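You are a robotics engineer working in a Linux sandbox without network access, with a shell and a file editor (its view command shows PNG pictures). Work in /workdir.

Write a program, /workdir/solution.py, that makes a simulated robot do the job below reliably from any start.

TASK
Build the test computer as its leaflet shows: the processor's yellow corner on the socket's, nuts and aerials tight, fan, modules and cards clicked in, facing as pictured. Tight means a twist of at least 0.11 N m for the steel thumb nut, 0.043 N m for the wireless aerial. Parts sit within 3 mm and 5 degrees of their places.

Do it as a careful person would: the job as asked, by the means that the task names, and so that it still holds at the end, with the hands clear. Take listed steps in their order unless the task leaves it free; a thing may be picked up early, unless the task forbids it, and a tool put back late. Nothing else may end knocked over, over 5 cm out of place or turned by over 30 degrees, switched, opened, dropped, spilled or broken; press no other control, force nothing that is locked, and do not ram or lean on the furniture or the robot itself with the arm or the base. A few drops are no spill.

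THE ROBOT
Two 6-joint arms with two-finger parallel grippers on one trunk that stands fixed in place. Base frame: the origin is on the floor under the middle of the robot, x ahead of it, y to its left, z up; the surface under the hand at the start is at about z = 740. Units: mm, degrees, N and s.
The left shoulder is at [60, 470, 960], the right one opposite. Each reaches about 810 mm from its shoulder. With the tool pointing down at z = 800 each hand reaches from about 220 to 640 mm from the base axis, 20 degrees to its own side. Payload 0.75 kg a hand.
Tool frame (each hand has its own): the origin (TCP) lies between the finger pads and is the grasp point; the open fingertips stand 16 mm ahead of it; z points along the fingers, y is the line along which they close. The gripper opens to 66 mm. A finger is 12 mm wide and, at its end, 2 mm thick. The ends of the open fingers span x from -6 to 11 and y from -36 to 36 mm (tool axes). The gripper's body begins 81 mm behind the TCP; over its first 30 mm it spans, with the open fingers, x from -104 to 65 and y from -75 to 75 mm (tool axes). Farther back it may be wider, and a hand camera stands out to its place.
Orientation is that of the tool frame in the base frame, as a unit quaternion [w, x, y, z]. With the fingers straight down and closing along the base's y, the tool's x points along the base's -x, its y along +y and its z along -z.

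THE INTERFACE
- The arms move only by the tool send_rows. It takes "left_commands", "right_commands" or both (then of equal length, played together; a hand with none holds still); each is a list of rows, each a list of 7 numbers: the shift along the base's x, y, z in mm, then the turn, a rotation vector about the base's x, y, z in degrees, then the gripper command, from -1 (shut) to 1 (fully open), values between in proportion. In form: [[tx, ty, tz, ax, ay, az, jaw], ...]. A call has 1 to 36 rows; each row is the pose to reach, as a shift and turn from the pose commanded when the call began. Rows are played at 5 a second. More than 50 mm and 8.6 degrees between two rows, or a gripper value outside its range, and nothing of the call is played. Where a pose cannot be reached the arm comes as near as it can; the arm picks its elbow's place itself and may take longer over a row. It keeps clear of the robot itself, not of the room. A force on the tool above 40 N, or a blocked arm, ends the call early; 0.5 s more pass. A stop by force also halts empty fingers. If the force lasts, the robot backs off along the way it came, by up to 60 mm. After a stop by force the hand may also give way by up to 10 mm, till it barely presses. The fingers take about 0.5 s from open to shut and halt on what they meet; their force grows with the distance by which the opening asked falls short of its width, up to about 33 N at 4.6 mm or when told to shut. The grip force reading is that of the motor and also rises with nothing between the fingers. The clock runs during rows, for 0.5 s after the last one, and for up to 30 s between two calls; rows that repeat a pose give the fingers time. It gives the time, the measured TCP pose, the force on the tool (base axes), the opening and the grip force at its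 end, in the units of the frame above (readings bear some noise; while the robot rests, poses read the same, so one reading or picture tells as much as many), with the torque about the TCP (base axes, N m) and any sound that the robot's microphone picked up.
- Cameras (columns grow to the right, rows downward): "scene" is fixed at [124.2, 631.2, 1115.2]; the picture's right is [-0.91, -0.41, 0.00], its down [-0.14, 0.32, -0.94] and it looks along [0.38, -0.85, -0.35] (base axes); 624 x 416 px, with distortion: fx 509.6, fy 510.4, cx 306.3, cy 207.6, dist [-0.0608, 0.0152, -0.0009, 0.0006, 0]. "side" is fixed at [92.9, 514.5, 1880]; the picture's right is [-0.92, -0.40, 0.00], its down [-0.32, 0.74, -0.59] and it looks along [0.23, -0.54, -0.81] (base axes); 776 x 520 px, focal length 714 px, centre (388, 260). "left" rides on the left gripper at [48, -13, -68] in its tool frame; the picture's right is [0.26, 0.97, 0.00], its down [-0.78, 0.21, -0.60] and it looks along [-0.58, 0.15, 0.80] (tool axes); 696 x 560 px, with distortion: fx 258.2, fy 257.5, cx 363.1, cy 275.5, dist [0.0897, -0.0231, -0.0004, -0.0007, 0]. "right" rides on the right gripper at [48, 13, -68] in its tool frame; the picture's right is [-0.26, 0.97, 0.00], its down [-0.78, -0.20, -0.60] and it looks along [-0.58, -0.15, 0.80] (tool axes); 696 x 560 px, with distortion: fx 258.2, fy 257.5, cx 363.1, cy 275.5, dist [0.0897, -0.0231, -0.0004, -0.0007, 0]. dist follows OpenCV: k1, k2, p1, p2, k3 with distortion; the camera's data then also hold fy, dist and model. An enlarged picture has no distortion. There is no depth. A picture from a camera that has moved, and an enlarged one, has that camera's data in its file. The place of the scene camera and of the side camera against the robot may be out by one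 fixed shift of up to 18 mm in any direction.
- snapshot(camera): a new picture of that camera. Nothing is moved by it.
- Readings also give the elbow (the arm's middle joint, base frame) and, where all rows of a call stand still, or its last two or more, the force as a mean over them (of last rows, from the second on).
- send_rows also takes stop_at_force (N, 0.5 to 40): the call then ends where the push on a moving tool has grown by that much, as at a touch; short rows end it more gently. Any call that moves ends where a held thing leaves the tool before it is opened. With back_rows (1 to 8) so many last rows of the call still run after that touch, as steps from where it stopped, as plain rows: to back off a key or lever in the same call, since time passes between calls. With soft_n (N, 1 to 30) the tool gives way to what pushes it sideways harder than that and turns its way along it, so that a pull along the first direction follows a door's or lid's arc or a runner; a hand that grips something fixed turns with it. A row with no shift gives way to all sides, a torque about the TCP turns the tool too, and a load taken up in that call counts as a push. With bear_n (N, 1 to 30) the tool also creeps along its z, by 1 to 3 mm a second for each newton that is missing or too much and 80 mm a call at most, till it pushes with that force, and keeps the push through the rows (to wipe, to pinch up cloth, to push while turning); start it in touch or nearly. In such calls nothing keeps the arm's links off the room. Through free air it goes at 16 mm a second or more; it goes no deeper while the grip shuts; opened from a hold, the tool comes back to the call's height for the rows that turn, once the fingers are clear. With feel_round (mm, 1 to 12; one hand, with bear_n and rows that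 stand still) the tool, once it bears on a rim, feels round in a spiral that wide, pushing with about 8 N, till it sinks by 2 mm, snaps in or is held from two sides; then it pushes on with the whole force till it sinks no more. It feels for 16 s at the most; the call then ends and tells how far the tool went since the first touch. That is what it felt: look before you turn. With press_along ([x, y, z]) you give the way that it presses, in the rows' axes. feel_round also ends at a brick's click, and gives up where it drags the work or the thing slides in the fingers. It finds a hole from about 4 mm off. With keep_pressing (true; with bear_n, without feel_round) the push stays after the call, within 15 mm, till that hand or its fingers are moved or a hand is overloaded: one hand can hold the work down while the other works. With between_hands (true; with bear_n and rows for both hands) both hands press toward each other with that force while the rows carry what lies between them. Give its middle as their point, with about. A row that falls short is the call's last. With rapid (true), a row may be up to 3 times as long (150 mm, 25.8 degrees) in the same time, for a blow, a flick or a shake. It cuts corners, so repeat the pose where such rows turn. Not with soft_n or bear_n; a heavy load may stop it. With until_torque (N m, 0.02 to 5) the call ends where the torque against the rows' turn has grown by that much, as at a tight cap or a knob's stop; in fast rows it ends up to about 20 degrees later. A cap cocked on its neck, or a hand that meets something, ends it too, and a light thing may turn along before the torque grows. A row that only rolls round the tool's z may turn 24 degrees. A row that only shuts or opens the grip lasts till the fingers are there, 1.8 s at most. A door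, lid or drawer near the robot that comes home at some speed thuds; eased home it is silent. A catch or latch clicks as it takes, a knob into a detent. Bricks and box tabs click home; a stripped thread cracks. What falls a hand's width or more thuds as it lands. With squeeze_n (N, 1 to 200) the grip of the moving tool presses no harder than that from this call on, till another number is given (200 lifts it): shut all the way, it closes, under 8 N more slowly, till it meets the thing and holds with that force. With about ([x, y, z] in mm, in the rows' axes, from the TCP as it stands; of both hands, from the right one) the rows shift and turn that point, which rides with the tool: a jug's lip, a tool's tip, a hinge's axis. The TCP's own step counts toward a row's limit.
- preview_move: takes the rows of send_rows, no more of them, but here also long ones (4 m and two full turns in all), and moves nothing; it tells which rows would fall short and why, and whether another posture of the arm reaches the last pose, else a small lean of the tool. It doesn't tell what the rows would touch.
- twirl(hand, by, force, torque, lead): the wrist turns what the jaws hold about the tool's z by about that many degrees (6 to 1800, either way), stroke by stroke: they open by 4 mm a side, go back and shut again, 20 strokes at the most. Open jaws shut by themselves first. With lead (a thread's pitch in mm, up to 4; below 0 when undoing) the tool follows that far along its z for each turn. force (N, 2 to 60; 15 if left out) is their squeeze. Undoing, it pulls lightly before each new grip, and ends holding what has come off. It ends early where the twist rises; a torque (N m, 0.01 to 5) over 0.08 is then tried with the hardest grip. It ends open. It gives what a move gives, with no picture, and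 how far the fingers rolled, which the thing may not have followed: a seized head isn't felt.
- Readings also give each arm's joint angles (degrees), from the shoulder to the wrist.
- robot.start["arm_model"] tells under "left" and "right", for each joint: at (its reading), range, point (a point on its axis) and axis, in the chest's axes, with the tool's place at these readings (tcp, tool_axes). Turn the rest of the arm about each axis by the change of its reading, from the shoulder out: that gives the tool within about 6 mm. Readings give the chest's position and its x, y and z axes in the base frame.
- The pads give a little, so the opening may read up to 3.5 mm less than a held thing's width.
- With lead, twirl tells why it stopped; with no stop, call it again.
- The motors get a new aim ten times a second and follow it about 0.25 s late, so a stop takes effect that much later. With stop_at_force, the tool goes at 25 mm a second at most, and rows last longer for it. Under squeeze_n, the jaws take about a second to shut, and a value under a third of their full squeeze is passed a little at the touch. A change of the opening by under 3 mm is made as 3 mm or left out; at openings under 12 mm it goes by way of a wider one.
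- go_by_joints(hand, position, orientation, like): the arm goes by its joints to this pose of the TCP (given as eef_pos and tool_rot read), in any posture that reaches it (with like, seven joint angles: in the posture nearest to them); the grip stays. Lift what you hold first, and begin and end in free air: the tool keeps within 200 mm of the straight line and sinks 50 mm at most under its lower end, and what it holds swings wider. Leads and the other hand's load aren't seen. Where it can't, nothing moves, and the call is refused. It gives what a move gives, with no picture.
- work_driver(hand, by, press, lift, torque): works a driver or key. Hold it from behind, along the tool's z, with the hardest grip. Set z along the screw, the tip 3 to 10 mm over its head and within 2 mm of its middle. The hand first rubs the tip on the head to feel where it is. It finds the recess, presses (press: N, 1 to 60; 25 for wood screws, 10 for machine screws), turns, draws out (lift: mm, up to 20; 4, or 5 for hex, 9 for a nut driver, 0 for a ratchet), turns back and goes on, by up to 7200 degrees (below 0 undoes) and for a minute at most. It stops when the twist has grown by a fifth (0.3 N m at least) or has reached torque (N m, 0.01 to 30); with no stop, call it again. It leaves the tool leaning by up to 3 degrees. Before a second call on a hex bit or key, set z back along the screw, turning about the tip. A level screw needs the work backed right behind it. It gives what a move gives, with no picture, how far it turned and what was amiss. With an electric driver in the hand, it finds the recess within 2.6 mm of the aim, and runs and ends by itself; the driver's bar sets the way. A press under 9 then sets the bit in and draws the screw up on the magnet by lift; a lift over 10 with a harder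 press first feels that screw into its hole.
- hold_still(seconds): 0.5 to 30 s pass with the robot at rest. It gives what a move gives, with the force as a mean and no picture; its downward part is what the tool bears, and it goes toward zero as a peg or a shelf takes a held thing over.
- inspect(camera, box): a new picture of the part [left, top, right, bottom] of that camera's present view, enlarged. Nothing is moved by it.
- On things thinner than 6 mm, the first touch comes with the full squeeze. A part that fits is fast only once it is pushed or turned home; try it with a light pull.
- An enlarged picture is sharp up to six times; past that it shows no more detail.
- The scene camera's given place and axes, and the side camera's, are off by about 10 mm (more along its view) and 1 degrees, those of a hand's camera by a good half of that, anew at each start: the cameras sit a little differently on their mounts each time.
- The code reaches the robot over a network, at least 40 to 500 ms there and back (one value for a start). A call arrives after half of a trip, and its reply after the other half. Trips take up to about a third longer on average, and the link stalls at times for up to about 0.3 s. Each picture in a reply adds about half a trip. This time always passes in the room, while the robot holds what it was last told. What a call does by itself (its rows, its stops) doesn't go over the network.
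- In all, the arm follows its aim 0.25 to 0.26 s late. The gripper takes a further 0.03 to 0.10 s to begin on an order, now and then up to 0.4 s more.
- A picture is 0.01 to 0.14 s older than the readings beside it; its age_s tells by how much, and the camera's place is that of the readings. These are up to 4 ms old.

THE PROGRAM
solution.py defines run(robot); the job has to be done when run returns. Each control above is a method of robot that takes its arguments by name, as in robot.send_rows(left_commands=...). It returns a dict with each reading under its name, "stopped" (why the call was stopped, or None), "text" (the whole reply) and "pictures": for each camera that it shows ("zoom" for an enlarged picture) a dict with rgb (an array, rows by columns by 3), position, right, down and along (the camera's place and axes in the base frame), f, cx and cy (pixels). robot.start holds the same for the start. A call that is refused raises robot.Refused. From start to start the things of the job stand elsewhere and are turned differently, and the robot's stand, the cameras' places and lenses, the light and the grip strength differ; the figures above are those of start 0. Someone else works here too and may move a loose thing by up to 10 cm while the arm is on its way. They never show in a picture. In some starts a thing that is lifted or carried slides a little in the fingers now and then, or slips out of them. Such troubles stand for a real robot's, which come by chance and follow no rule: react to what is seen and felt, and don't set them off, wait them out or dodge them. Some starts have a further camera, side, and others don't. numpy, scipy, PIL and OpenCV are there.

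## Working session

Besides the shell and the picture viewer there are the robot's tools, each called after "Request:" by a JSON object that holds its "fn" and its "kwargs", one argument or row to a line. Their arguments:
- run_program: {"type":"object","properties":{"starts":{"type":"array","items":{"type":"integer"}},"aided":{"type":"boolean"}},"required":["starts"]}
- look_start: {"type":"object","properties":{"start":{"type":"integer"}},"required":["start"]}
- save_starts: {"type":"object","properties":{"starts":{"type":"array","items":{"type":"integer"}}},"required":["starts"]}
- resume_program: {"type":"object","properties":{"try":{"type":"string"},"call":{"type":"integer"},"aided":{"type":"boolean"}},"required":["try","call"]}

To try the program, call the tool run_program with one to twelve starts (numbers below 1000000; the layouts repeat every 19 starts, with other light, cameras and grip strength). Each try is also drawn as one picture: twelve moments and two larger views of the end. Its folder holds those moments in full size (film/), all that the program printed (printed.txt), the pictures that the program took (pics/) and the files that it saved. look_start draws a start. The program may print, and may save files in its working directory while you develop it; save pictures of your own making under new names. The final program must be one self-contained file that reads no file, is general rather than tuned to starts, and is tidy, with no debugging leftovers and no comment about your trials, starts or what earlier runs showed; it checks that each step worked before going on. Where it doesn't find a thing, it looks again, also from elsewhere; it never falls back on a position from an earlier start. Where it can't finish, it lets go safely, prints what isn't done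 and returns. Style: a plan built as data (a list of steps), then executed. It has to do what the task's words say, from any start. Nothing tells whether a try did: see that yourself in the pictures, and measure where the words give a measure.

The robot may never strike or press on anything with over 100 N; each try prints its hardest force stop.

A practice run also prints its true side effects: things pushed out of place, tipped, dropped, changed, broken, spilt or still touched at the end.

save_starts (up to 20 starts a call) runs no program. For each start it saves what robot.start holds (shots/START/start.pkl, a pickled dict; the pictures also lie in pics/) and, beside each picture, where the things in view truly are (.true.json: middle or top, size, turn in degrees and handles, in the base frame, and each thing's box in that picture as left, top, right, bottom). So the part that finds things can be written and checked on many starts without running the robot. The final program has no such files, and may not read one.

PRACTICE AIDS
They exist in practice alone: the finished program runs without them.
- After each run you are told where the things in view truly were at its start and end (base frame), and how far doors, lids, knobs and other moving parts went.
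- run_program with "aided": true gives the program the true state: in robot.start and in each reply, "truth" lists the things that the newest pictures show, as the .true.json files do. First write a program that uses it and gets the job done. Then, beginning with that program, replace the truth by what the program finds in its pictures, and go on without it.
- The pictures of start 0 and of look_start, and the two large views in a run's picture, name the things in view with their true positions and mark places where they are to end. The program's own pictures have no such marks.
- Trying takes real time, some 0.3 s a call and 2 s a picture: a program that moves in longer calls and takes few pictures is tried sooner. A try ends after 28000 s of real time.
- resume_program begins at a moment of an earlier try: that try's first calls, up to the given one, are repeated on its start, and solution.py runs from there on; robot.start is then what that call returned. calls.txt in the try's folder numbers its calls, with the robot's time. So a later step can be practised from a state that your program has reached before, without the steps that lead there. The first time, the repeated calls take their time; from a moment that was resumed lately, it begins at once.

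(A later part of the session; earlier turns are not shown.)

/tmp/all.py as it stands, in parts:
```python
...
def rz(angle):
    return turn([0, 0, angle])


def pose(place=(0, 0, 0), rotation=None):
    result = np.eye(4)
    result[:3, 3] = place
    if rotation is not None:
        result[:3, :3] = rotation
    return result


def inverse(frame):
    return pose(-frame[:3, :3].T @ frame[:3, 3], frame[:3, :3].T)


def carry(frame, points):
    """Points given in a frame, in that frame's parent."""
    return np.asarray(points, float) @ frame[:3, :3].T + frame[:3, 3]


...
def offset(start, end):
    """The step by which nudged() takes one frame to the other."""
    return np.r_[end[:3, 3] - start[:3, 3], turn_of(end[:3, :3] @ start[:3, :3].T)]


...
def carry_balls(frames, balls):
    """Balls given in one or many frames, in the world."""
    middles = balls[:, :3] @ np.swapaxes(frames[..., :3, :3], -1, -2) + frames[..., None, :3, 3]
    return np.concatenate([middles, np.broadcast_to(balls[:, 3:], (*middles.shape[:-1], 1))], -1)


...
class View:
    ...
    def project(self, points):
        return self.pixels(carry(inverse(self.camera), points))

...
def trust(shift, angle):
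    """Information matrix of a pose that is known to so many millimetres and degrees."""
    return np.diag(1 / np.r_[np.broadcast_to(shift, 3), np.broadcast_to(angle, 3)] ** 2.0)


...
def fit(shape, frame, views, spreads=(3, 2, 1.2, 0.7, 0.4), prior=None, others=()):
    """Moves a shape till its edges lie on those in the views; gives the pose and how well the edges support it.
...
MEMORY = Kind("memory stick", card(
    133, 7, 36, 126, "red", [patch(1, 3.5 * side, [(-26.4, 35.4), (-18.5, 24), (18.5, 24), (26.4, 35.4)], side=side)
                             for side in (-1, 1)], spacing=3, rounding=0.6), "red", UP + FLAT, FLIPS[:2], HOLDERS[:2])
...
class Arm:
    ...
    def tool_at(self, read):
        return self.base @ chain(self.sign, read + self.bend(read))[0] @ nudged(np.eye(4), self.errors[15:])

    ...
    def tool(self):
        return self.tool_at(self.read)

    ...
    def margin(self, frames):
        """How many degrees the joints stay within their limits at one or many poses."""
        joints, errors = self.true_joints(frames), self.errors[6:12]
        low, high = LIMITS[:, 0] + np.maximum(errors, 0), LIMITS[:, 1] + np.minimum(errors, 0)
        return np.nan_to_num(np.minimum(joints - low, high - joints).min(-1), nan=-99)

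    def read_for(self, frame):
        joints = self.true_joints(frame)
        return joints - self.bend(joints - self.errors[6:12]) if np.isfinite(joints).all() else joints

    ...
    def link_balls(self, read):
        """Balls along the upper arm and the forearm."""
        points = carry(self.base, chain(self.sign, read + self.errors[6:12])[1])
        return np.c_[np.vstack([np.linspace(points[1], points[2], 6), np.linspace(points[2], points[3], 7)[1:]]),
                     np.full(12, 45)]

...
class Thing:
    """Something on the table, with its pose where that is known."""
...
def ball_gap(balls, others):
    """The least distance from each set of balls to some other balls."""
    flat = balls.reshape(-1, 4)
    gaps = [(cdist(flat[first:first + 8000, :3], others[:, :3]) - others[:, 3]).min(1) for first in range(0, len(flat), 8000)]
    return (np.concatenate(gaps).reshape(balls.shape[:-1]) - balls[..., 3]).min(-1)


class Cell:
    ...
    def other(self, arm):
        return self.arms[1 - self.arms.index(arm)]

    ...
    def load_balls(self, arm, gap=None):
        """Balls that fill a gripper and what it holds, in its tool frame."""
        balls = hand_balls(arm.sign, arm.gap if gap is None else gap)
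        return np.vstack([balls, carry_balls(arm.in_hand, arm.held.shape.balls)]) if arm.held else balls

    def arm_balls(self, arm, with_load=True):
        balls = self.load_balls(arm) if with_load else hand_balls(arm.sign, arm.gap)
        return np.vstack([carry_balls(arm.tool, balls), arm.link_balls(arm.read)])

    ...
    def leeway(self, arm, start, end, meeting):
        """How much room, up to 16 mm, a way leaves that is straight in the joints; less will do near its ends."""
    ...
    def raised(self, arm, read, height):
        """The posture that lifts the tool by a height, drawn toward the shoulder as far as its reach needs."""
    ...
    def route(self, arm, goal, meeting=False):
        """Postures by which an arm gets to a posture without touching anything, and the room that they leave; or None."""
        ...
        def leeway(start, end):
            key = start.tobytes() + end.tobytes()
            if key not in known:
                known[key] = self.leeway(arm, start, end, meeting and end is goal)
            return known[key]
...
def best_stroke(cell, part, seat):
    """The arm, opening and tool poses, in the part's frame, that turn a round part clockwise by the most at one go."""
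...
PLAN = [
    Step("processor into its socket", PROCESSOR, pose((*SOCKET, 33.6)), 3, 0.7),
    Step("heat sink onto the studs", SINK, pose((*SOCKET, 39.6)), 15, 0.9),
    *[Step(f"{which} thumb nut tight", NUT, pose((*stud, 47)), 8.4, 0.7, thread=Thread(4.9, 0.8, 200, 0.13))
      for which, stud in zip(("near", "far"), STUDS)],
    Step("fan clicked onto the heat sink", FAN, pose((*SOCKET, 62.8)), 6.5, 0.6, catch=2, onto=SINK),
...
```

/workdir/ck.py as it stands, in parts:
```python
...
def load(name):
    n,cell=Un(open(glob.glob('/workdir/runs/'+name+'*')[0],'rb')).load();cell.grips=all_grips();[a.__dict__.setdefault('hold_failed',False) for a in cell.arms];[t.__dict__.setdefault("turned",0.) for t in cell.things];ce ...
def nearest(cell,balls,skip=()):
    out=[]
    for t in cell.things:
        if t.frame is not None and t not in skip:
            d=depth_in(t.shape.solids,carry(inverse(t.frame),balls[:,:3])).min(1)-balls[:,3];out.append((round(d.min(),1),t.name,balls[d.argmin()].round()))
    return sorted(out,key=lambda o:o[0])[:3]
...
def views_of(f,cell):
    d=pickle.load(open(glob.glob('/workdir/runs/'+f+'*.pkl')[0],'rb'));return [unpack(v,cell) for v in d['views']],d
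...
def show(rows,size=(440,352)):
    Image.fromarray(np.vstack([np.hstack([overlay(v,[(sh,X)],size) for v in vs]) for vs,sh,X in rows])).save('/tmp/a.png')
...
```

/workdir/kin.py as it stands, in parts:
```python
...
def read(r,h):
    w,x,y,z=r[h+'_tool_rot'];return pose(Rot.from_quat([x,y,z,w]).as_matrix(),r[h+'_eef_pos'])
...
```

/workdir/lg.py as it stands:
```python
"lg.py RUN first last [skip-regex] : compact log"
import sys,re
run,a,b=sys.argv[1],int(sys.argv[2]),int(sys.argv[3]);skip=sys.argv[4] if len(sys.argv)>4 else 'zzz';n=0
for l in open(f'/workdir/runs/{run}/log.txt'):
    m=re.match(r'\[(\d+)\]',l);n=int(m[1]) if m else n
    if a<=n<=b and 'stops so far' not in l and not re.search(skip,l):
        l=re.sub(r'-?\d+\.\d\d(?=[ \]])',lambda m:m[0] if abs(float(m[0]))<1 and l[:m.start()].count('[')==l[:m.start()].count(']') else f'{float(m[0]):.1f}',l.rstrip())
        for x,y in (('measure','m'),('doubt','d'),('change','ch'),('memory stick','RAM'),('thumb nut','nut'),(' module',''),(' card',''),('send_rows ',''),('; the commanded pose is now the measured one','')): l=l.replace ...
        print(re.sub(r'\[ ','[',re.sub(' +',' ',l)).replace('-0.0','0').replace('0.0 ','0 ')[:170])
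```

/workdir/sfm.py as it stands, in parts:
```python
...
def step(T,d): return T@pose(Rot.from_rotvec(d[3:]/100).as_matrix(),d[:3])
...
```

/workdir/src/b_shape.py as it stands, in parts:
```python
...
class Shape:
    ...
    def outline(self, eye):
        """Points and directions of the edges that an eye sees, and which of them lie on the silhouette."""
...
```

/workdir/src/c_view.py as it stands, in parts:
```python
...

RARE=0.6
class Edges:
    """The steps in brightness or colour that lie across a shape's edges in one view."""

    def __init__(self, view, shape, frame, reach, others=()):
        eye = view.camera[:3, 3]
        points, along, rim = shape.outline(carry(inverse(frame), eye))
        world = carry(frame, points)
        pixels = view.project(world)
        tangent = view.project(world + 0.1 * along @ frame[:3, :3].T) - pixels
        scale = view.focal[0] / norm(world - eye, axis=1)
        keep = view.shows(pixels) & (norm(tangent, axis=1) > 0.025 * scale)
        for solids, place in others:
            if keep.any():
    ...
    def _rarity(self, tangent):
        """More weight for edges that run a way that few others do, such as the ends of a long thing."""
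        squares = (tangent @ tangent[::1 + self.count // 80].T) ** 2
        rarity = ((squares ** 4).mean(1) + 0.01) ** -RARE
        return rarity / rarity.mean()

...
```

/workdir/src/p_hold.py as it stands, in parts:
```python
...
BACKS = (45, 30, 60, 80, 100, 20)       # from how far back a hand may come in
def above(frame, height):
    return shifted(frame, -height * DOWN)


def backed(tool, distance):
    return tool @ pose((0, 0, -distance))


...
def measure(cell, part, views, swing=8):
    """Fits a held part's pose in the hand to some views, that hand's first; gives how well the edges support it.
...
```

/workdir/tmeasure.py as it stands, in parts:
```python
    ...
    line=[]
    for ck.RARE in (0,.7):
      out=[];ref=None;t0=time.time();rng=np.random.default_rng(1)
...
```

```bash
cd /workdir && cat > tm2.py <<'E'
import sys,re,numpy as np
A=[];B=[]
for l in sys.stdin:
    p=l.split('|');v=[[float(x) for x in re.findall(r'-?\d+\.?\d*',q)][-6:] for q in p[:2]]
    A.append(v[0]);B.append(v[1])
    if np.abs(np.subtract(v[0],v[1])[1:4]).max()>1 or max(v[1][4:])>2: print(l.rstrip())
for X in (A,B):
    X=np.array(X);print('sup',X[:,0].mean().round(3),'bad',(X[:,4:]>1.5).mean().round(3),np.median(X[:,4:]))
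E
cat /tmp/t2 /tmp/t3 | ./py tm2.py; ./py lg.py 040_start13 495 530 'press' | cut -c1-150; grep -n "force" runs/040_start13/log.txt | grep stopped | cut -c1-200
```

```text
0380 aerial 1 0.61 [ 0.6 -0.6  0.1] 12.4 0.4 | 0.63 [ 0.6 -0.6  0.1] 14.1 2.1 |
0562 memory s 1 0.44 [-1.7  2.8  0.6] 2.6 1.5 | 0.51 [-1.7  2.8  0.5] 2.9 1.6 |
0674 memory s 2 0.64 [-3.5 -1.6  0.7] 0.3 0.1 | 0.65 [-1.7 -0.6  0.8] 0.0 0.0 |
0678 memory s 2 0.63 [-2.8 -0.8  0.7] 0.3 0.1 | 0.62 [-2.5 -0.7  0.7] 6.9 0.9 |
0699 memory s 2 0.39 [ 3.6 -5.   3.8] 6.1 1.4 | 0.49 [3.7 1.2 3.8] 8.2 2.0 |
0703 memory s 2 0.57 [ 4.5 -0.1  4.2] 9.5 0.0 | 0.60 [ 4.4 -0.1  4. ] 7.2 0.0 |
0718 memory s 2 0.64 [ 4.  -0.1  4. ] 3.6 0.1 | 0.66 [ 3.9 -0.1  3.9] 7.8 0.1 |
0744 memory s 1 0.77 [ 0.3 -0.3 -0.4] 0.4 2.1 | 0.78 [ 0.3 -0.3 -0.4] 0.5 2.1 |
0866 yellow m 1 0.83 [ 0.8 -0.2 -1.3] 0.2 2.0 | 0.82 [ 0.8 -0.2 -1.3] 2.1 2.0 |
0873 yellow m 2 0.76 [ 1.1 -0.3  1.2] 0.9 0.9 | 0.71 [ 1.5 -0.6 -0.5] 0.0 0.0 |
0952 graphics 2 0.61 [-0.5  1.1  0.4] 0.0 0.1 | 0.59 [1.  1.3 0.4] 0.0 0.1 |
0971 graphics 2 0.60 [-0.4 -0.  -0.4] 0.0 0.0 | 0.58 [ 1.4  0.7 -0.4] 0.0 0.0 |
1157 aerial 2 0.40 [0.4 5.2 1.9] 2.0 1.6 | 0.39 [1.3 3.5 0.1] 0.3 0.3 |
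1161 aerial 2 0.40 [ 0.9  3.5 -0. ] 3.0 3.1 | 0.37 [-0.1  5.5  1.8] 1.0 1.2 |
1165 aerial 2 0.34 [-0.8  9.3  3.7] 8.4 0.3 | 0.36 [-0.6  6.1  2.4] 8.2 3.7 |
sup 0.612 bad 0.103 0.1
sup 0.619 bad 0.103 0.1
[498] seat nut 0.70 [-0.4 -0.5 -0.5 -1.7 1.1 0. ]
[498] STEP 4 fan clicked onto the heat sink sim 965s
[504] find fan 0.61 [-186.0 75.7 14.1] tilt 14.0 moved 0.9 89 twins [0.6]
[504] plan fan right set in 0.0s 3.1
[516] land 8 calls [-0.4 -0.8 0.5 0.1 -0.1 0.1]
[518] shut right gap 50.8 force 33.4
[518] take fan right tilt 16 open 66 sup 0.88 refit [1.7 1.2 0.2 0 0.1 -0.1] gap 50.8/52.0 miss [-0.4 -0.7 0.8 0.2 0.1 0.2]
[521] m fan sup 0.86 gap 50.8 ch [0.6 -0.6 -1.0 0.4 -0.1 0.2 ] d [0.2]
[521] plan fan right set in 0.0s 1.9
[521] set_in right tilt 30.099999999999994
!! fan clicked onto the heat sink: no free way for the right arm
[521] plan fan right put down 0.2s 11.2 R:put down R:set in
!! fan clicked onto the heat sink: no free way for the right arm
[521] plan fan right put down 0.2s 11.2 R:put down R:set in
!! fan clicked onto the heat sink: no free way for the right arm
[521] plan fan right put down 0.2s 11.2 R:put down R:set in
!! fan clicked onto the heat sink: no free way for the right arm
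[521] plan fan right put down 0.2s 11.2 R:put down R:set in
!! fan clicked onto the heat sink: no free way for the right arm
[521] plan fan right put down 0.2s 1.0 R:put down
183:[604]    >> send_rows stopped in row 7 (left hand): the force on the tool passed its limit at 40 N (the readings are from after the stop); the commanded pose is now the measured one
192:[633]    >> send_rows stopped in row 7 (left hand): the force on the tool passed its limit at 40 N (the readings are from after the stop); the commanded pose is now the measured one
```

```bash
cd /workdir && sed -i 's/^RARE=0.7$//; s/^RARE=0.6$//; s/\*\* -RARE/** -0.65/' src/c_view.py && sed -i 's/for ck.RARE in (0,.7):/for _ in (0,):/' tmeasure.py && ./py - <<'E'
s=open('src/c_view.py').read().replace('\n\n\n\nclass Edges','\n\n\nclass Edges');open('src/c_view.py','w').write(s)
E
cat > t.py <<'E'
from ck import *
cell=load('040_start13/ck_0521_failed');arm=cell.arms[1];o=cell.arms[0]
print(arm.read,arm.aim,o.read,o.rest,arm.tool[:3,3],o.tool[:3,3])
print(nearest(cell,carry_balls(arm.tool,cell.load_balls(arm)),[arm.held]))
print('links',ball_gap(arm.link_balls(arm.read),cell.arm_balls(o)), ball_gap(cell.arm_balls(arm),cell.arm_balls(o)))
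for h in (40,90,160):
    r=cell.raised(arm,arm.aim,h);print(h,r,arm.tool_at(r)[:3,3],cell.leeway(arm,arm.aim,r,False),nearest(cell,carry_balls(arm.tool_at(r),cell.load_balls(arm)),[arm.held])[:1])
E
./py t.py; ./py lg.py 040_start13 521 680 'press' | cut -c1-150
```

```text
[51.51 59.19 46.7  18.33 79.42 55.87] [51.53 59.25 46.83 18.42 79.61 55.87] [ 74.98  51.27  52.7  -32.28  87.15 108.76] [  5. -32. 118.   0.  85.   5.] [-176.18   76.49   47.09] [-238.24   52.13  125.93]
[(np.float64(15.2), 'tray', array([-169.,   73.,   31.,    4.])), (np.float64(34.0), 'mainboard', array([-153.,   96.,   38.,    4.])), (np.float64(38.4), 'thumb nut', array([-57.,  46., 132.,  29.]))]
links 8.426605545997347 8.426605545997347
40 [51.51 56.05 45.27 18.23 84.18 57.15] [-177.51   75.66   86.03] 0 [(np.float64(53.2), 'tray', array([-177.,   94.,   68.,    4.]))]
90 [51.48 53.51 40.53 18.15 91.19 59.09] [-177.51   75.66  136.03] 0 [(np.float64(97.8), 'mainboard', array([-154.,   95.,  127.,    4.]))]
160 [ 51.43  55.24  23.78  18.75 105.66  63.22] [-177.51   75.66  206.04] 0 [(np.float64(160.5), 'mainboard', array([-162.,   92.,  192.,    4.]))]
[521] m fan sup 0.86 gap 50.8 ch [0.6 -0.6 -1.0 0.4 -0.1 0.2 ] d [0.2]
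[521] plan fan right set in 0.0s 1.9
[521] set_in right tilt 30.099999999999994
!! fan clicked onto the heat sink: no free way for the right arm
[521] plan fan right put down 0.2s 11.2 R:put down R:set in
!! fan clicked onto the heat sink: no free way for the right arm
[521] plan fan right put down 0.2s 11.2 R:put down R:set in
!! fan clicked onto the heat sink: no free way for the right arm
[521] plan fan right put down 0.2s 11.2 R:put down R:set in
!! fan clicked onto the heat sink: no free way for the right arm
[521] plan fan right put down 0.2s 11.2 R:put down R:set in
!! fan clicked onto the heat sink: no free way for the right arm
[521] plan fan right put down 0.2s 1.0 R:put down
[535] STEP 5 left RAM clicked in sim 1043s
[541] find RAM 0.49 [55.2 -184.8 32.2] tilt 0.2 moved 0.6 1 twins [0.5 0.2 ]
[541] plan RAM right hand over 0.5s 9.1 R:hand over L:set in
[558] land 12 calls [-1.4 0.7 -0.8 0.1 0.1 0]
[560] shut right gap 5.7 force 33.4
[560] take RAM right tilt 29 open 27 sup 0.46 refit [0.2 0.3 0.2 -0.7 0.4 0] gap 5.7/7.0 miss [-0.6 0.3 0 -0.1 -0.2 0.0]
[562] m RAM sup 0.44 gap 5.7 ch [-1.8 0.2 2.7 0.4 0.9 0.2] d [0.3]
[562] plan RAM right hand over 0.4s 7.7 R:hand over L:set in
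[570] m RAM sup 0.73 gap 5.7 ch [0.8 -0.3 0.1 -0.4 -4.8 -0.1] d [0.2 0.2]
[573] m RAM sup 0.74 gap 5.7 ch [0.3 0.1 -0.4 0 -0.4 -0.1] d [0.2 0.2]
[578] land 4 calls [-0.8 0.3 -0.1 0 -0.1 -0.3]
[580] shut left gap 5.7 force 33.8
[580] take RAM left tilt 40 open 17 sup 0.68 refit [0.5 -1.0 -2.0 -5.2 -0.5 0] gap 5.7/7.0 miss [-0.3 0.5 -0.1 0.1 0 -0.1]
[583] m RAM sup 0.73 gap 5.7 ch [1.4 0.2 -1.9 -0.1 -0.4 -0.2] d [0.1]
[583] plan RAM left set in 0.0s 1.1
[583] set_in left tilt 40.30000000000001
[590] m RAM sup 0.59 gap 5.7 ch [0.5 0.3 7.4 0.3 -7.4 0.2 ] d [0.1 0.1]
[593] m RAM sup 0.58 gap 5.7 ch [-0.2 0 0.2 -0.1 0.3 -0.2] d [0.1 0.1]
[597] land 4 calls [-0.2 -0.5 0.8 -0.1 -0.2 -0.1]
[601] m RAM sup 0.59 gap 5.7 ch [0.1 -0.7 0.4 0.2 0 0.5] d [0.1 0.1]
[602] >> the left tool went since the first touch: [-1.6, -0.1, -1.6]
[603] bear 22 {'feel_round': 3} [37.7 104.5 32.1]
[604] >> stopped in row 7 (left hand): the force on the tool passed its limit at 40 N (the readings are from after the stop); the commanded pose is no
[605] bear 22 {} [39.6 104.2 32.8]
[609] m RAM sup 0.62 gap 5.7 ch [0.8 0.6 -2.6 -0.1 -0.9 -0.6] d [0.1 0.1]
[625] land 16 calls [0.3 0.7 -0.3 0.1 -0.3 0.0]
[630] m RAM sup 0.59 gap 5.7 ch [-0.3 -0.7 0.8 0.6 0.3 1.3] d [0.1 0.1]
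[631] >> the left tool went since the first touch: [-0.4, 1.5, -1.9]
[632] bear 24 {'feel_round': 3} [38. 106. 33.4]
[633] >> stopped in row 7 (left hand): the force on the tool passed its limit at 40 N (the readings are from after the stop); the commanded pose is no
[634] bear 24 {} [40.2 104.8 33.3]
[638] m RAM sup 0.63 gap 5.7 ch [0.9 0.8 -2.3 -0.4 -2.7 -1.2] d [0.1 0.1]
[641] m RAM sup 0.62 gap 5.7 ch [0.1 -0.2 -0.2 -0.1 -0.4 0.1] d [0.1 0.1]
!! left RAM clicked in: the RAM has shifted in the left hand
[641] plan RAM left hand over 0.5s 14.4 L:hand over R:hand over L:set in
[647] m RAM sup 0.73 gap 5.7 ch [0.6 -0.5 0.4 -0.4 0.7 -0.1] d [0.1 0.1]
[657] land 8 calls [-0.5 -0.1 0.5 0 -0.1 -0.4]
[659] shut right gap 5.7 force 33.3
[659] take RAM right tilt 71 open 17 sup 0.80 refit [1.1 0 1.1 -0.5 0 -0.7] gap 5.7/7.0 miss [-0.5 -0.2 0.8 -0.1 -0.1 -0.3]
[663] m RAM sup 0.73 gap 5.7 ch [0.8 -0.2 -1.0 0.2 -0.1 0.2] d [0.1]
[663] plan RAM right hand over 0.4s 7.4 R:hand over L:set in
[674] m RAM sup 0.65 gap 5.7 ch [-3.6 0 -0.8 -0.1 0.4 -0.3] d [0.1 0.2]
[678] m RAM sup 0.64 gap 5.7 ch [-0.1 0 0.1 0 -0. 0] d [0.1 0.2]
```

```bash
cd /workdir && cat > t.py <<'E'
from ck import *
import ck
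cell=load('040_start13/ck_0583')
rows=[]
for n in ('0601','0609','0638'):
    vs,d=views_of(f'040_start13/dbg/{n}_hand',cell);kind=MEMORY
    part=Thing(kind.name,kind.shape,d['tool']@d['in_hand'],kind)
    class A: pass
    a=A();a.local=np.eye(4);a.tool=d['tool'];a.grip=d['grip'];a.in_hand=d['in_hand']
    part.holder=a;vs[0].arm=a;ck.hiders=lambda c,p:d['others']
    s=measure(cell,part,vs);print(s,offset(PLAN[5].place,part.frame),offset(PLAN[5].place@pose(rotation=rz(180)),part.frame),a.in_hand[:3,3],d['tool'][:3,3])
    rows.append(([v.close or v for v in vs],MEMORY.shape,part.frame))
show(rows,(620,480))
E
./py t.py
```

```text
0.6244848452164609 [ 0.79 -0.81  8.71 -0.04 -0.2  -0.15] [  0.79  -0.81   8.71  -0.31   0.06 179.85] [-0.94 -0.34 47.34] [  2.34 104.12  72.89]
0.6625715425434838 [ 1.92 -2.31 20.74  0.08 -2.57 -0.6 ] [  1.92  -2.31  20.74  -4.02  -0.12 179.36] [-0.68  0.4  44.83] [  3.6  103.48  81.3 ]
0.6625025769014191 [ 2.5  -1.87 22.23 -1.25 -2.78 -0.31] [  2.5   -1.87  22.23  -4.36   1.95 179.62] [-1.5   0.44 43.  ] [  4.74 104.53  80.59]
```

View /tmp/a.png

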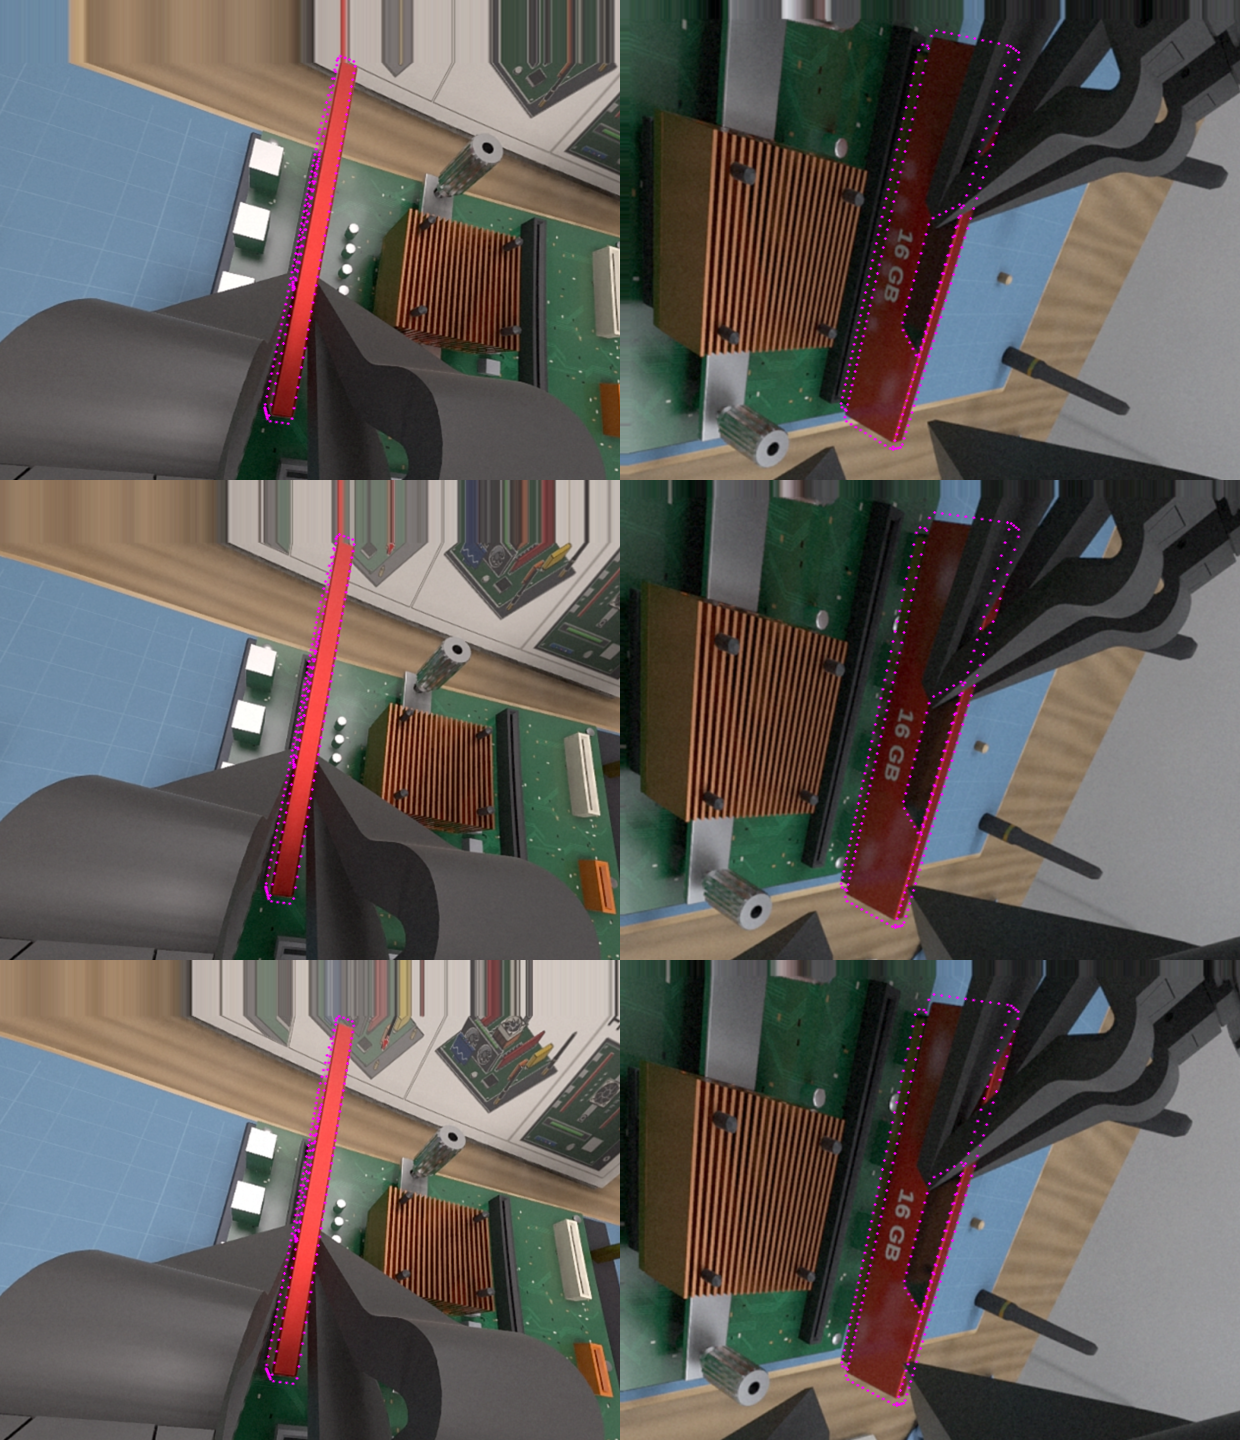

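```bash
cd /workdir && cat > t.py <<'E'
from ck import *
import ck
cell=load('040_start13/ck_0583')
rows=[]
def crop(v,sh,X,p,h=28):
    u=v.project(carry(X,sh.outline(carry(inverse(X),v.camera[:3,3]))[0]));c=np.round(v.project(carry(X,np.array(p,float)))).astype(int)
    im=np.pad((255*(v.rgb/255.)**(1/1.5)).astype(np.uint8),((h,h),(h,h),(0,0)))[max(c[1],0):c[1]+2*h,max(c[0],0):c[0]+2*h];k=6
    im=np.ascontiguousarray(cv2.resize(im,(2*h*k,2*h*k),interpolation=cv2.INTER_CUBIC))
    for q in (u-c+h+.5)*k-.5:
        if np.abs(q).max()<2000: cv2.circle(im,(int(q[0]),int(q[1])),2,(255,0,255),-1)
    return im
for n in ('0601','0609'):
    vs,d=views_of(f'040_start13/dbg/{n}_hand',cell);kind=MEMORY
    part=Thing(kind.name,kind.shape,d['tool']@d['in_hand'],kind)
    class A: pass
    a=A();a.local=np.eye(4);a.tool=d['tool'];a.grip=d['grip'];a.in_hand=d['in_hand']
    part.holder=a;vs[0].arm=a;ck.hiders=lambda c,p:d['others']
    s=measure(cell,part,vs);X=part.frame
    for v in vs:
        w=copy.copy(v.close or v);w.doubt=.01;Y,s=fit(MEMORY.shape,X,[w],(2,1.2,.8,.5,.3),(X,trust(10,10)));print(n,v.arm.side,s,offset(X,Y),v.camera[:3,3],v.doubt)
    rows.append(np.hstack([crop(v.close or v,MEMORY.shape,X,(x,0,z)) for v,z in zip(vs,(33,22)) for x in (-66,66)]))
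Image.fromarray(np.vstack(rows)).save('/tmp/a.png')
E
./py t.py; grep -o '"name": "red memory stick"[^}]*' shots/0/pics/*side*.true.json | head -2 | cut -c1-400
```

```text
"name": "red memory stick", "centre": [495.0, -305.0, 773.0], "size": [7.0, 133.0, 36.0], "yaw": -90.0, "tilt": 0, "foot_top_z": [755.0, 791.0], "box": [326, 199, 388, 231]
"name": "red memory stick", "centre": [495.0, -350.0, 773.0], "size": [7.0, 133.0, 36.0], "yaw": -90.0, "tilt": 0, "foot_top_z": [755.0, 791.0], "box": [335, 184, 397, 215]Traceback (most recent call last):
  File "/workdir/t.py", line 20, in <module>
    w=copy.copy(v.close or v);w.doubt=.01;Y,s=fit(MEMORY.shape,X,[w],(2,1.2,.8,.5,.3),(X,trust(10,10)));print(n,v.arm.side,s,offset(X,Y),v.camera[:3,3],v.doubt)
                                                                                                                ^^^^^^^^^^
AttributeError: 'A' object has no attribute 'side'
```

View /tmp/a.png

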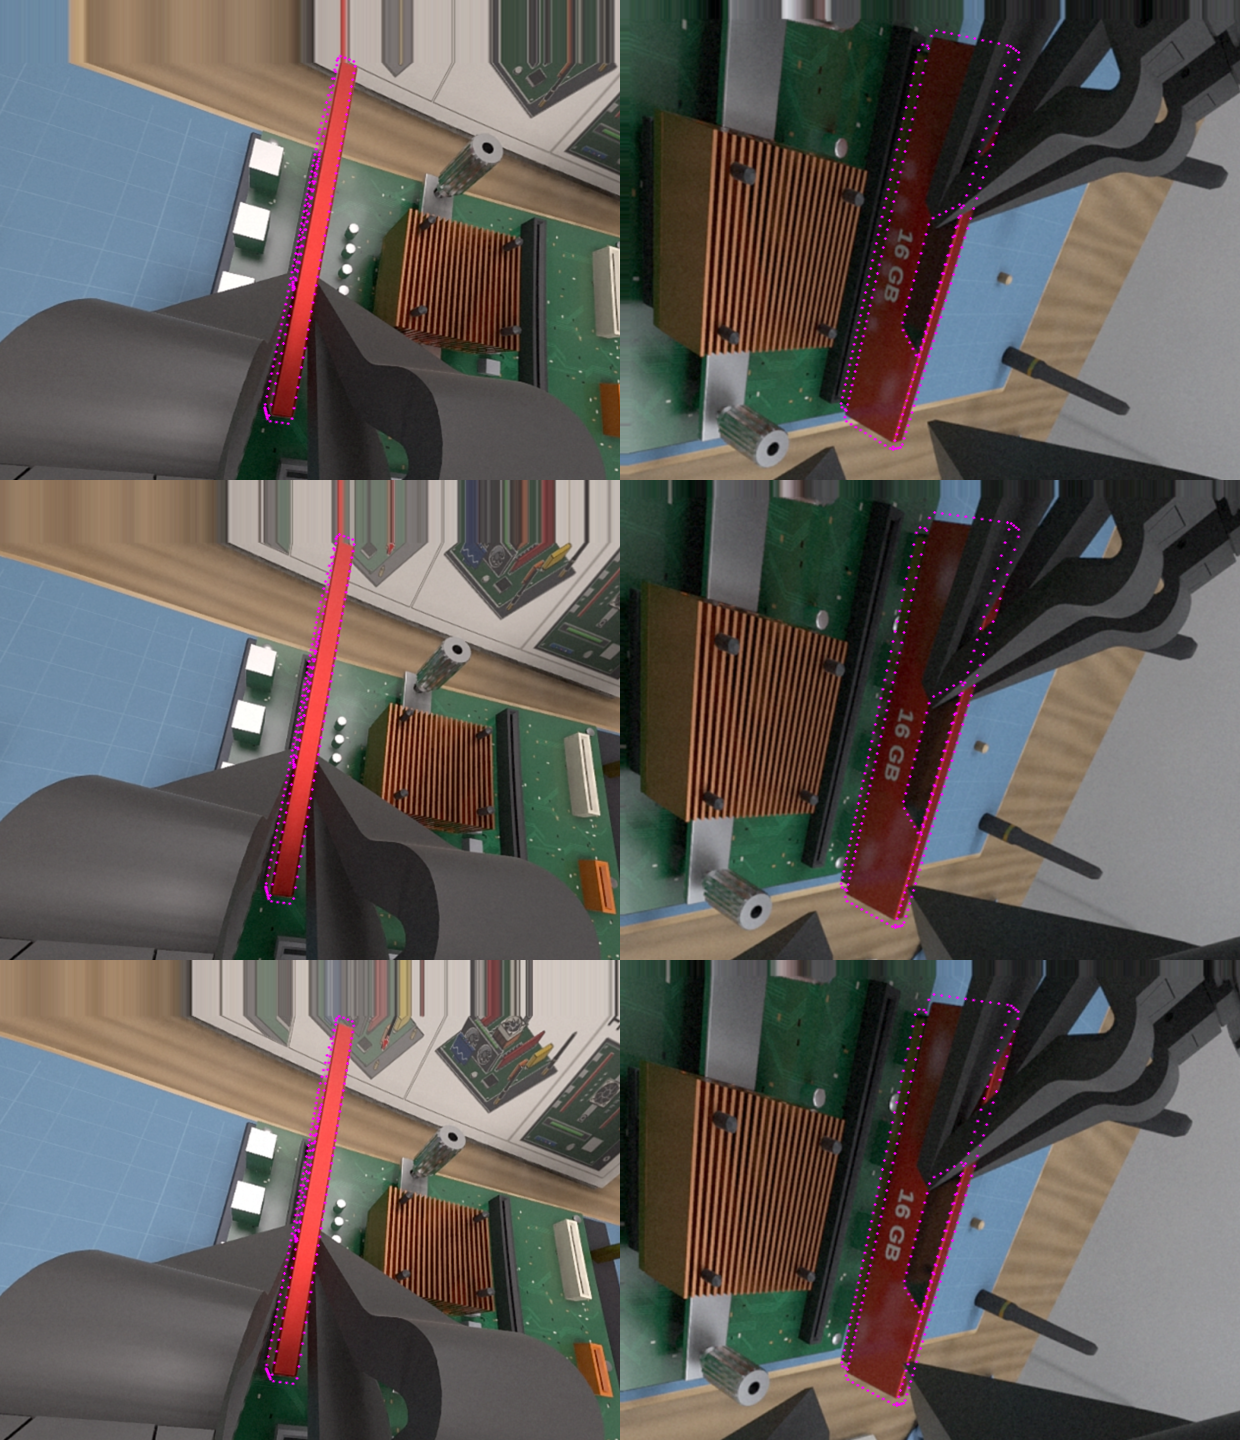

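```bash
cd /workdir && sed -i 's/v.arm.side,s,/round(s,2),/' t.py && ./py t.py
```

```text
0601 0.56 [  0.26  -0.65 -10.74   1.8   -5.26   0.96] [-18.17 113.62 154.23] 0.11821201777683299
0601 0.69 [-0.    0.3  -0.14  0.34 -0.17 -0.2 ] [  3.04 -86.86 197.36] 0.11416963108891293
0609 0.64 [ 1.12 -0.38 -3.06  0.34 -3.22  0.6 ] [-21.22 112.37 161.8 ] 0.1265906276193842
0609 0.71 [ 0.05  0.66 -0.61 -0.22  0.07  0.06] [  3.5  -87.27 197.5 ] 0.1146224933059397
```

View /tmp/a.png

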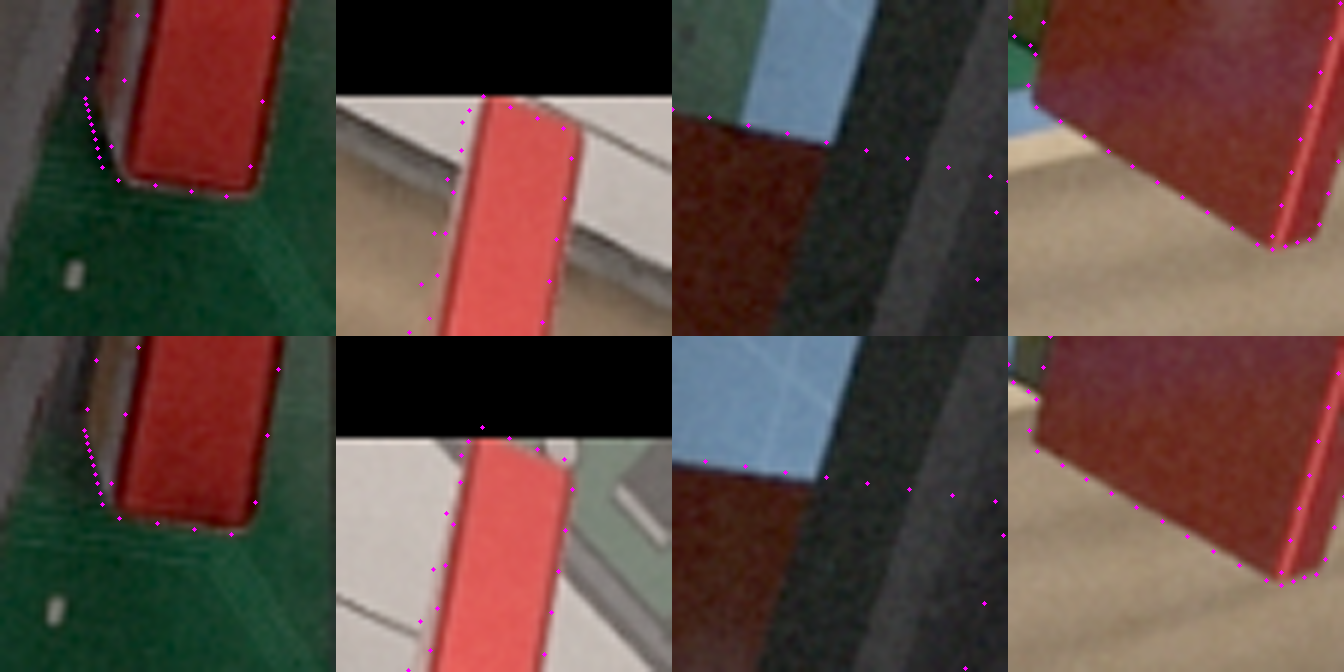

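```bash
cd /workdir && cat > t.py <<'E'
from ck import *
for name,idx in (('ck_0214',2),('ck_1016',11)):
    cell=load('040_start4/'+name);step=PLAN[idx];part=[t for t in cell.things if t.kind is step.kind and t.fitted][-1]
    seat=above(step.place,-step.thread.travel);arm,width,spare,stroke=best_stroke(cell,part,seat);o=cell.other(arm)
    o.read=o.aim=o.rest
    tool=step.place@stroke[0];print(name,arm.side,spare,len(stroke),tool[:3,3],tool[:3,2],arm.read,arm.tool[:3,3],nearest(cell,cell.arm_balls(arm)))
    arm.gap=width+spare
    for back in BACKS:
        f=backed(tool,back);r=arm.read_for(f)
        print(back,arm.margin(f).round(1),r,nearest(cell,carry_balls(f,cell.load_balls(arm)))[:2],cell.route(arm,r) is not None)
    for h in (40,90,160):
        r=cell.raised(arm,arm.aim,h);print(h,r,arm.tool_at(r)[:3,3],cell.leeway(arm,arm.aim,r,False))
E
./py t.py
```

```text
ck_0214 left 14 48 [-24.18  38.7   71.46] [-0.02  0.17 -0.98] [ 71.35  38.14 101.87 -93.6   42.23 134.71] [-64.13  46.22  86.33] [(np.float64(-84.3), 'deck', array([-365.,  491.,  223.,   45.])), (np.float64(25.7), 'thumb nut', array([-47.,  61.,  79.,   1.])), (np.float64(33.5), 'mainboard', array([-60.,  25.,  72.,   1.]))]
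45 -99.0 [54.35   nan   nan   nan   nan   nan] [(np.float64(30.1), 'thumb nut', array([-39.,  26., 100.,   1.])), (np.float64(37.4), 'heat sink', array([ -7.,  28., 100.,   1.]))] False
30 -9.0 [ 54.78  69.86  14.03  -4.92 100.69 152.21] [(np.float64(16.3), 'thumb nut', array([-7., 34., 86.,  1.])), (np.float64(26.3), 'heat sink', array([-7., 31., 85.,  1.]))] True
60 -99.0 [54.46   nan   nan   nan   nan   nan] [(np.float64(44.6), 'thumb nut', array([-39.,  24., 115.,   1.])), (np.float64(49.3), 'heat sink', array([ -7.,  25., 115.,   1.]))] False
80 -99.0 [54.61   nan   nan   nan   nan   nan] [(np.float64(64.3), 'thumb nut', array([-38.,  19., 134.,   1.])), (np.float64(67.2), 'heat sink', array([ -6.,  22., 134.,   1.]))] False
100 -99.0 [54.76   nan   nan   nan   nan   nan] [(np.float64(84.1), 'thumb nut', array([-38.,  15., 154.,   1.])), (np.float64(85.9), 'heat sink', array([ -6.,  18., 154.,   1.]))] False
20 -1.0 [ 54.71  66.82  22.01  -4.85  95.76 152.54] [(np.float64(8.7), 'thumb nut', array([-8., 37., 76.,  1.])), (np.float64(19.3), 'heat sink', array([-7., 32., 75.,  1.]))] True
40 [ 71.46  32.48 102.38 -88.02  42.29 126.77] [-65.52  47.33 125.62] 16.0
90 [ 71.42  26.21 101.42 -81.15  43.   116.81] [-65.52  47.33 175.62] 16.0
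160 [ 71.37  19.09  97.47 -71.42  45.68 102.3 ] [-65.52  47.33 245.62] 16.0
ck_1016 right 14 48 [  82.83 -127.2    79.47] [-0.17 -0.02 -0.98] [ 24.37  20.65  98.18  32.14  37.59 -58.17] [  66.18 -182.38  171.7 ] [(np.float64(-87.8), 'deck', array([-378., -456.,  219.,   45.])), (np.float64(45.9), 'aerial', array([  61., -169.,  160.,    1.])), (np.float64(116.0), 'mainboard', array([  58., -175.,  155.,    1.]))]
45 -99.0 [33.38   nan   nan   nan   nan   nan] [(np.float64(9.6), 'aerial', array([  86., -111.,  109.,    1.])), (np.float64(40.5), 'yellow module', array([  94., -111.,  108.,    1.]))] False
30 -99.0 [33.49   nan   nan   nan   nan   nan] [(np.float64(9.4), 'aerial', array([  86., -142.,   95.,    1.])), (np.float64(28.8), 'yellow module', array([  91., -111.,   93.,    1.]))] False
60 -99.0 [33.26   nan   nan   nan   nan   nan] [(np.float64(10.3), 'aerial', array([  92., -142.,  124.,    1.])), (np.float64(53.8), 'yellow module', array([  96., -110.,  123.,    1.]))] False
80 -99.0 [33.12   nan   nan   nan   nan   nan] [(np.float64(11.8), 'aerial', array([  92., -111.,  144.,    1.])), (np.float64(72.5), 'yellow module', array([ 100., -110.,  142.,    1.]))] False
100 -99.0 [32.97   nan   nan   nan   nan   nan] [(np.float64(22.9), 'aerial', array([  99., -141.,  163.,    1.])), (np.float64(91.7), 'yellow module', array([ 103., -110.,  162.,    1.]))] False
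20 -4.7 [  33.95   68.     18.37    2.17  103.36 -149.57] [(np.float64(8.4), 'aerial', array([  83., -112.,   84.,    1.])), (np.float64(22.8), 'yellow module', array([  89., -111.,   83.,    1.]))] True
40 [ 24.47  17.68  94.67  27.62  43.11 -52.27] [  66.51 -181.78  209.94] 16.0
90 [ 24.49  14.75  89.    23.69  50.68 -46.61] [  66.51 -181.78  259.94] 16.0
160 [ 24.5   13.    78.01  20.07  62.29 -40.22] [  66.51 -181.78  329.94] 16.0
```

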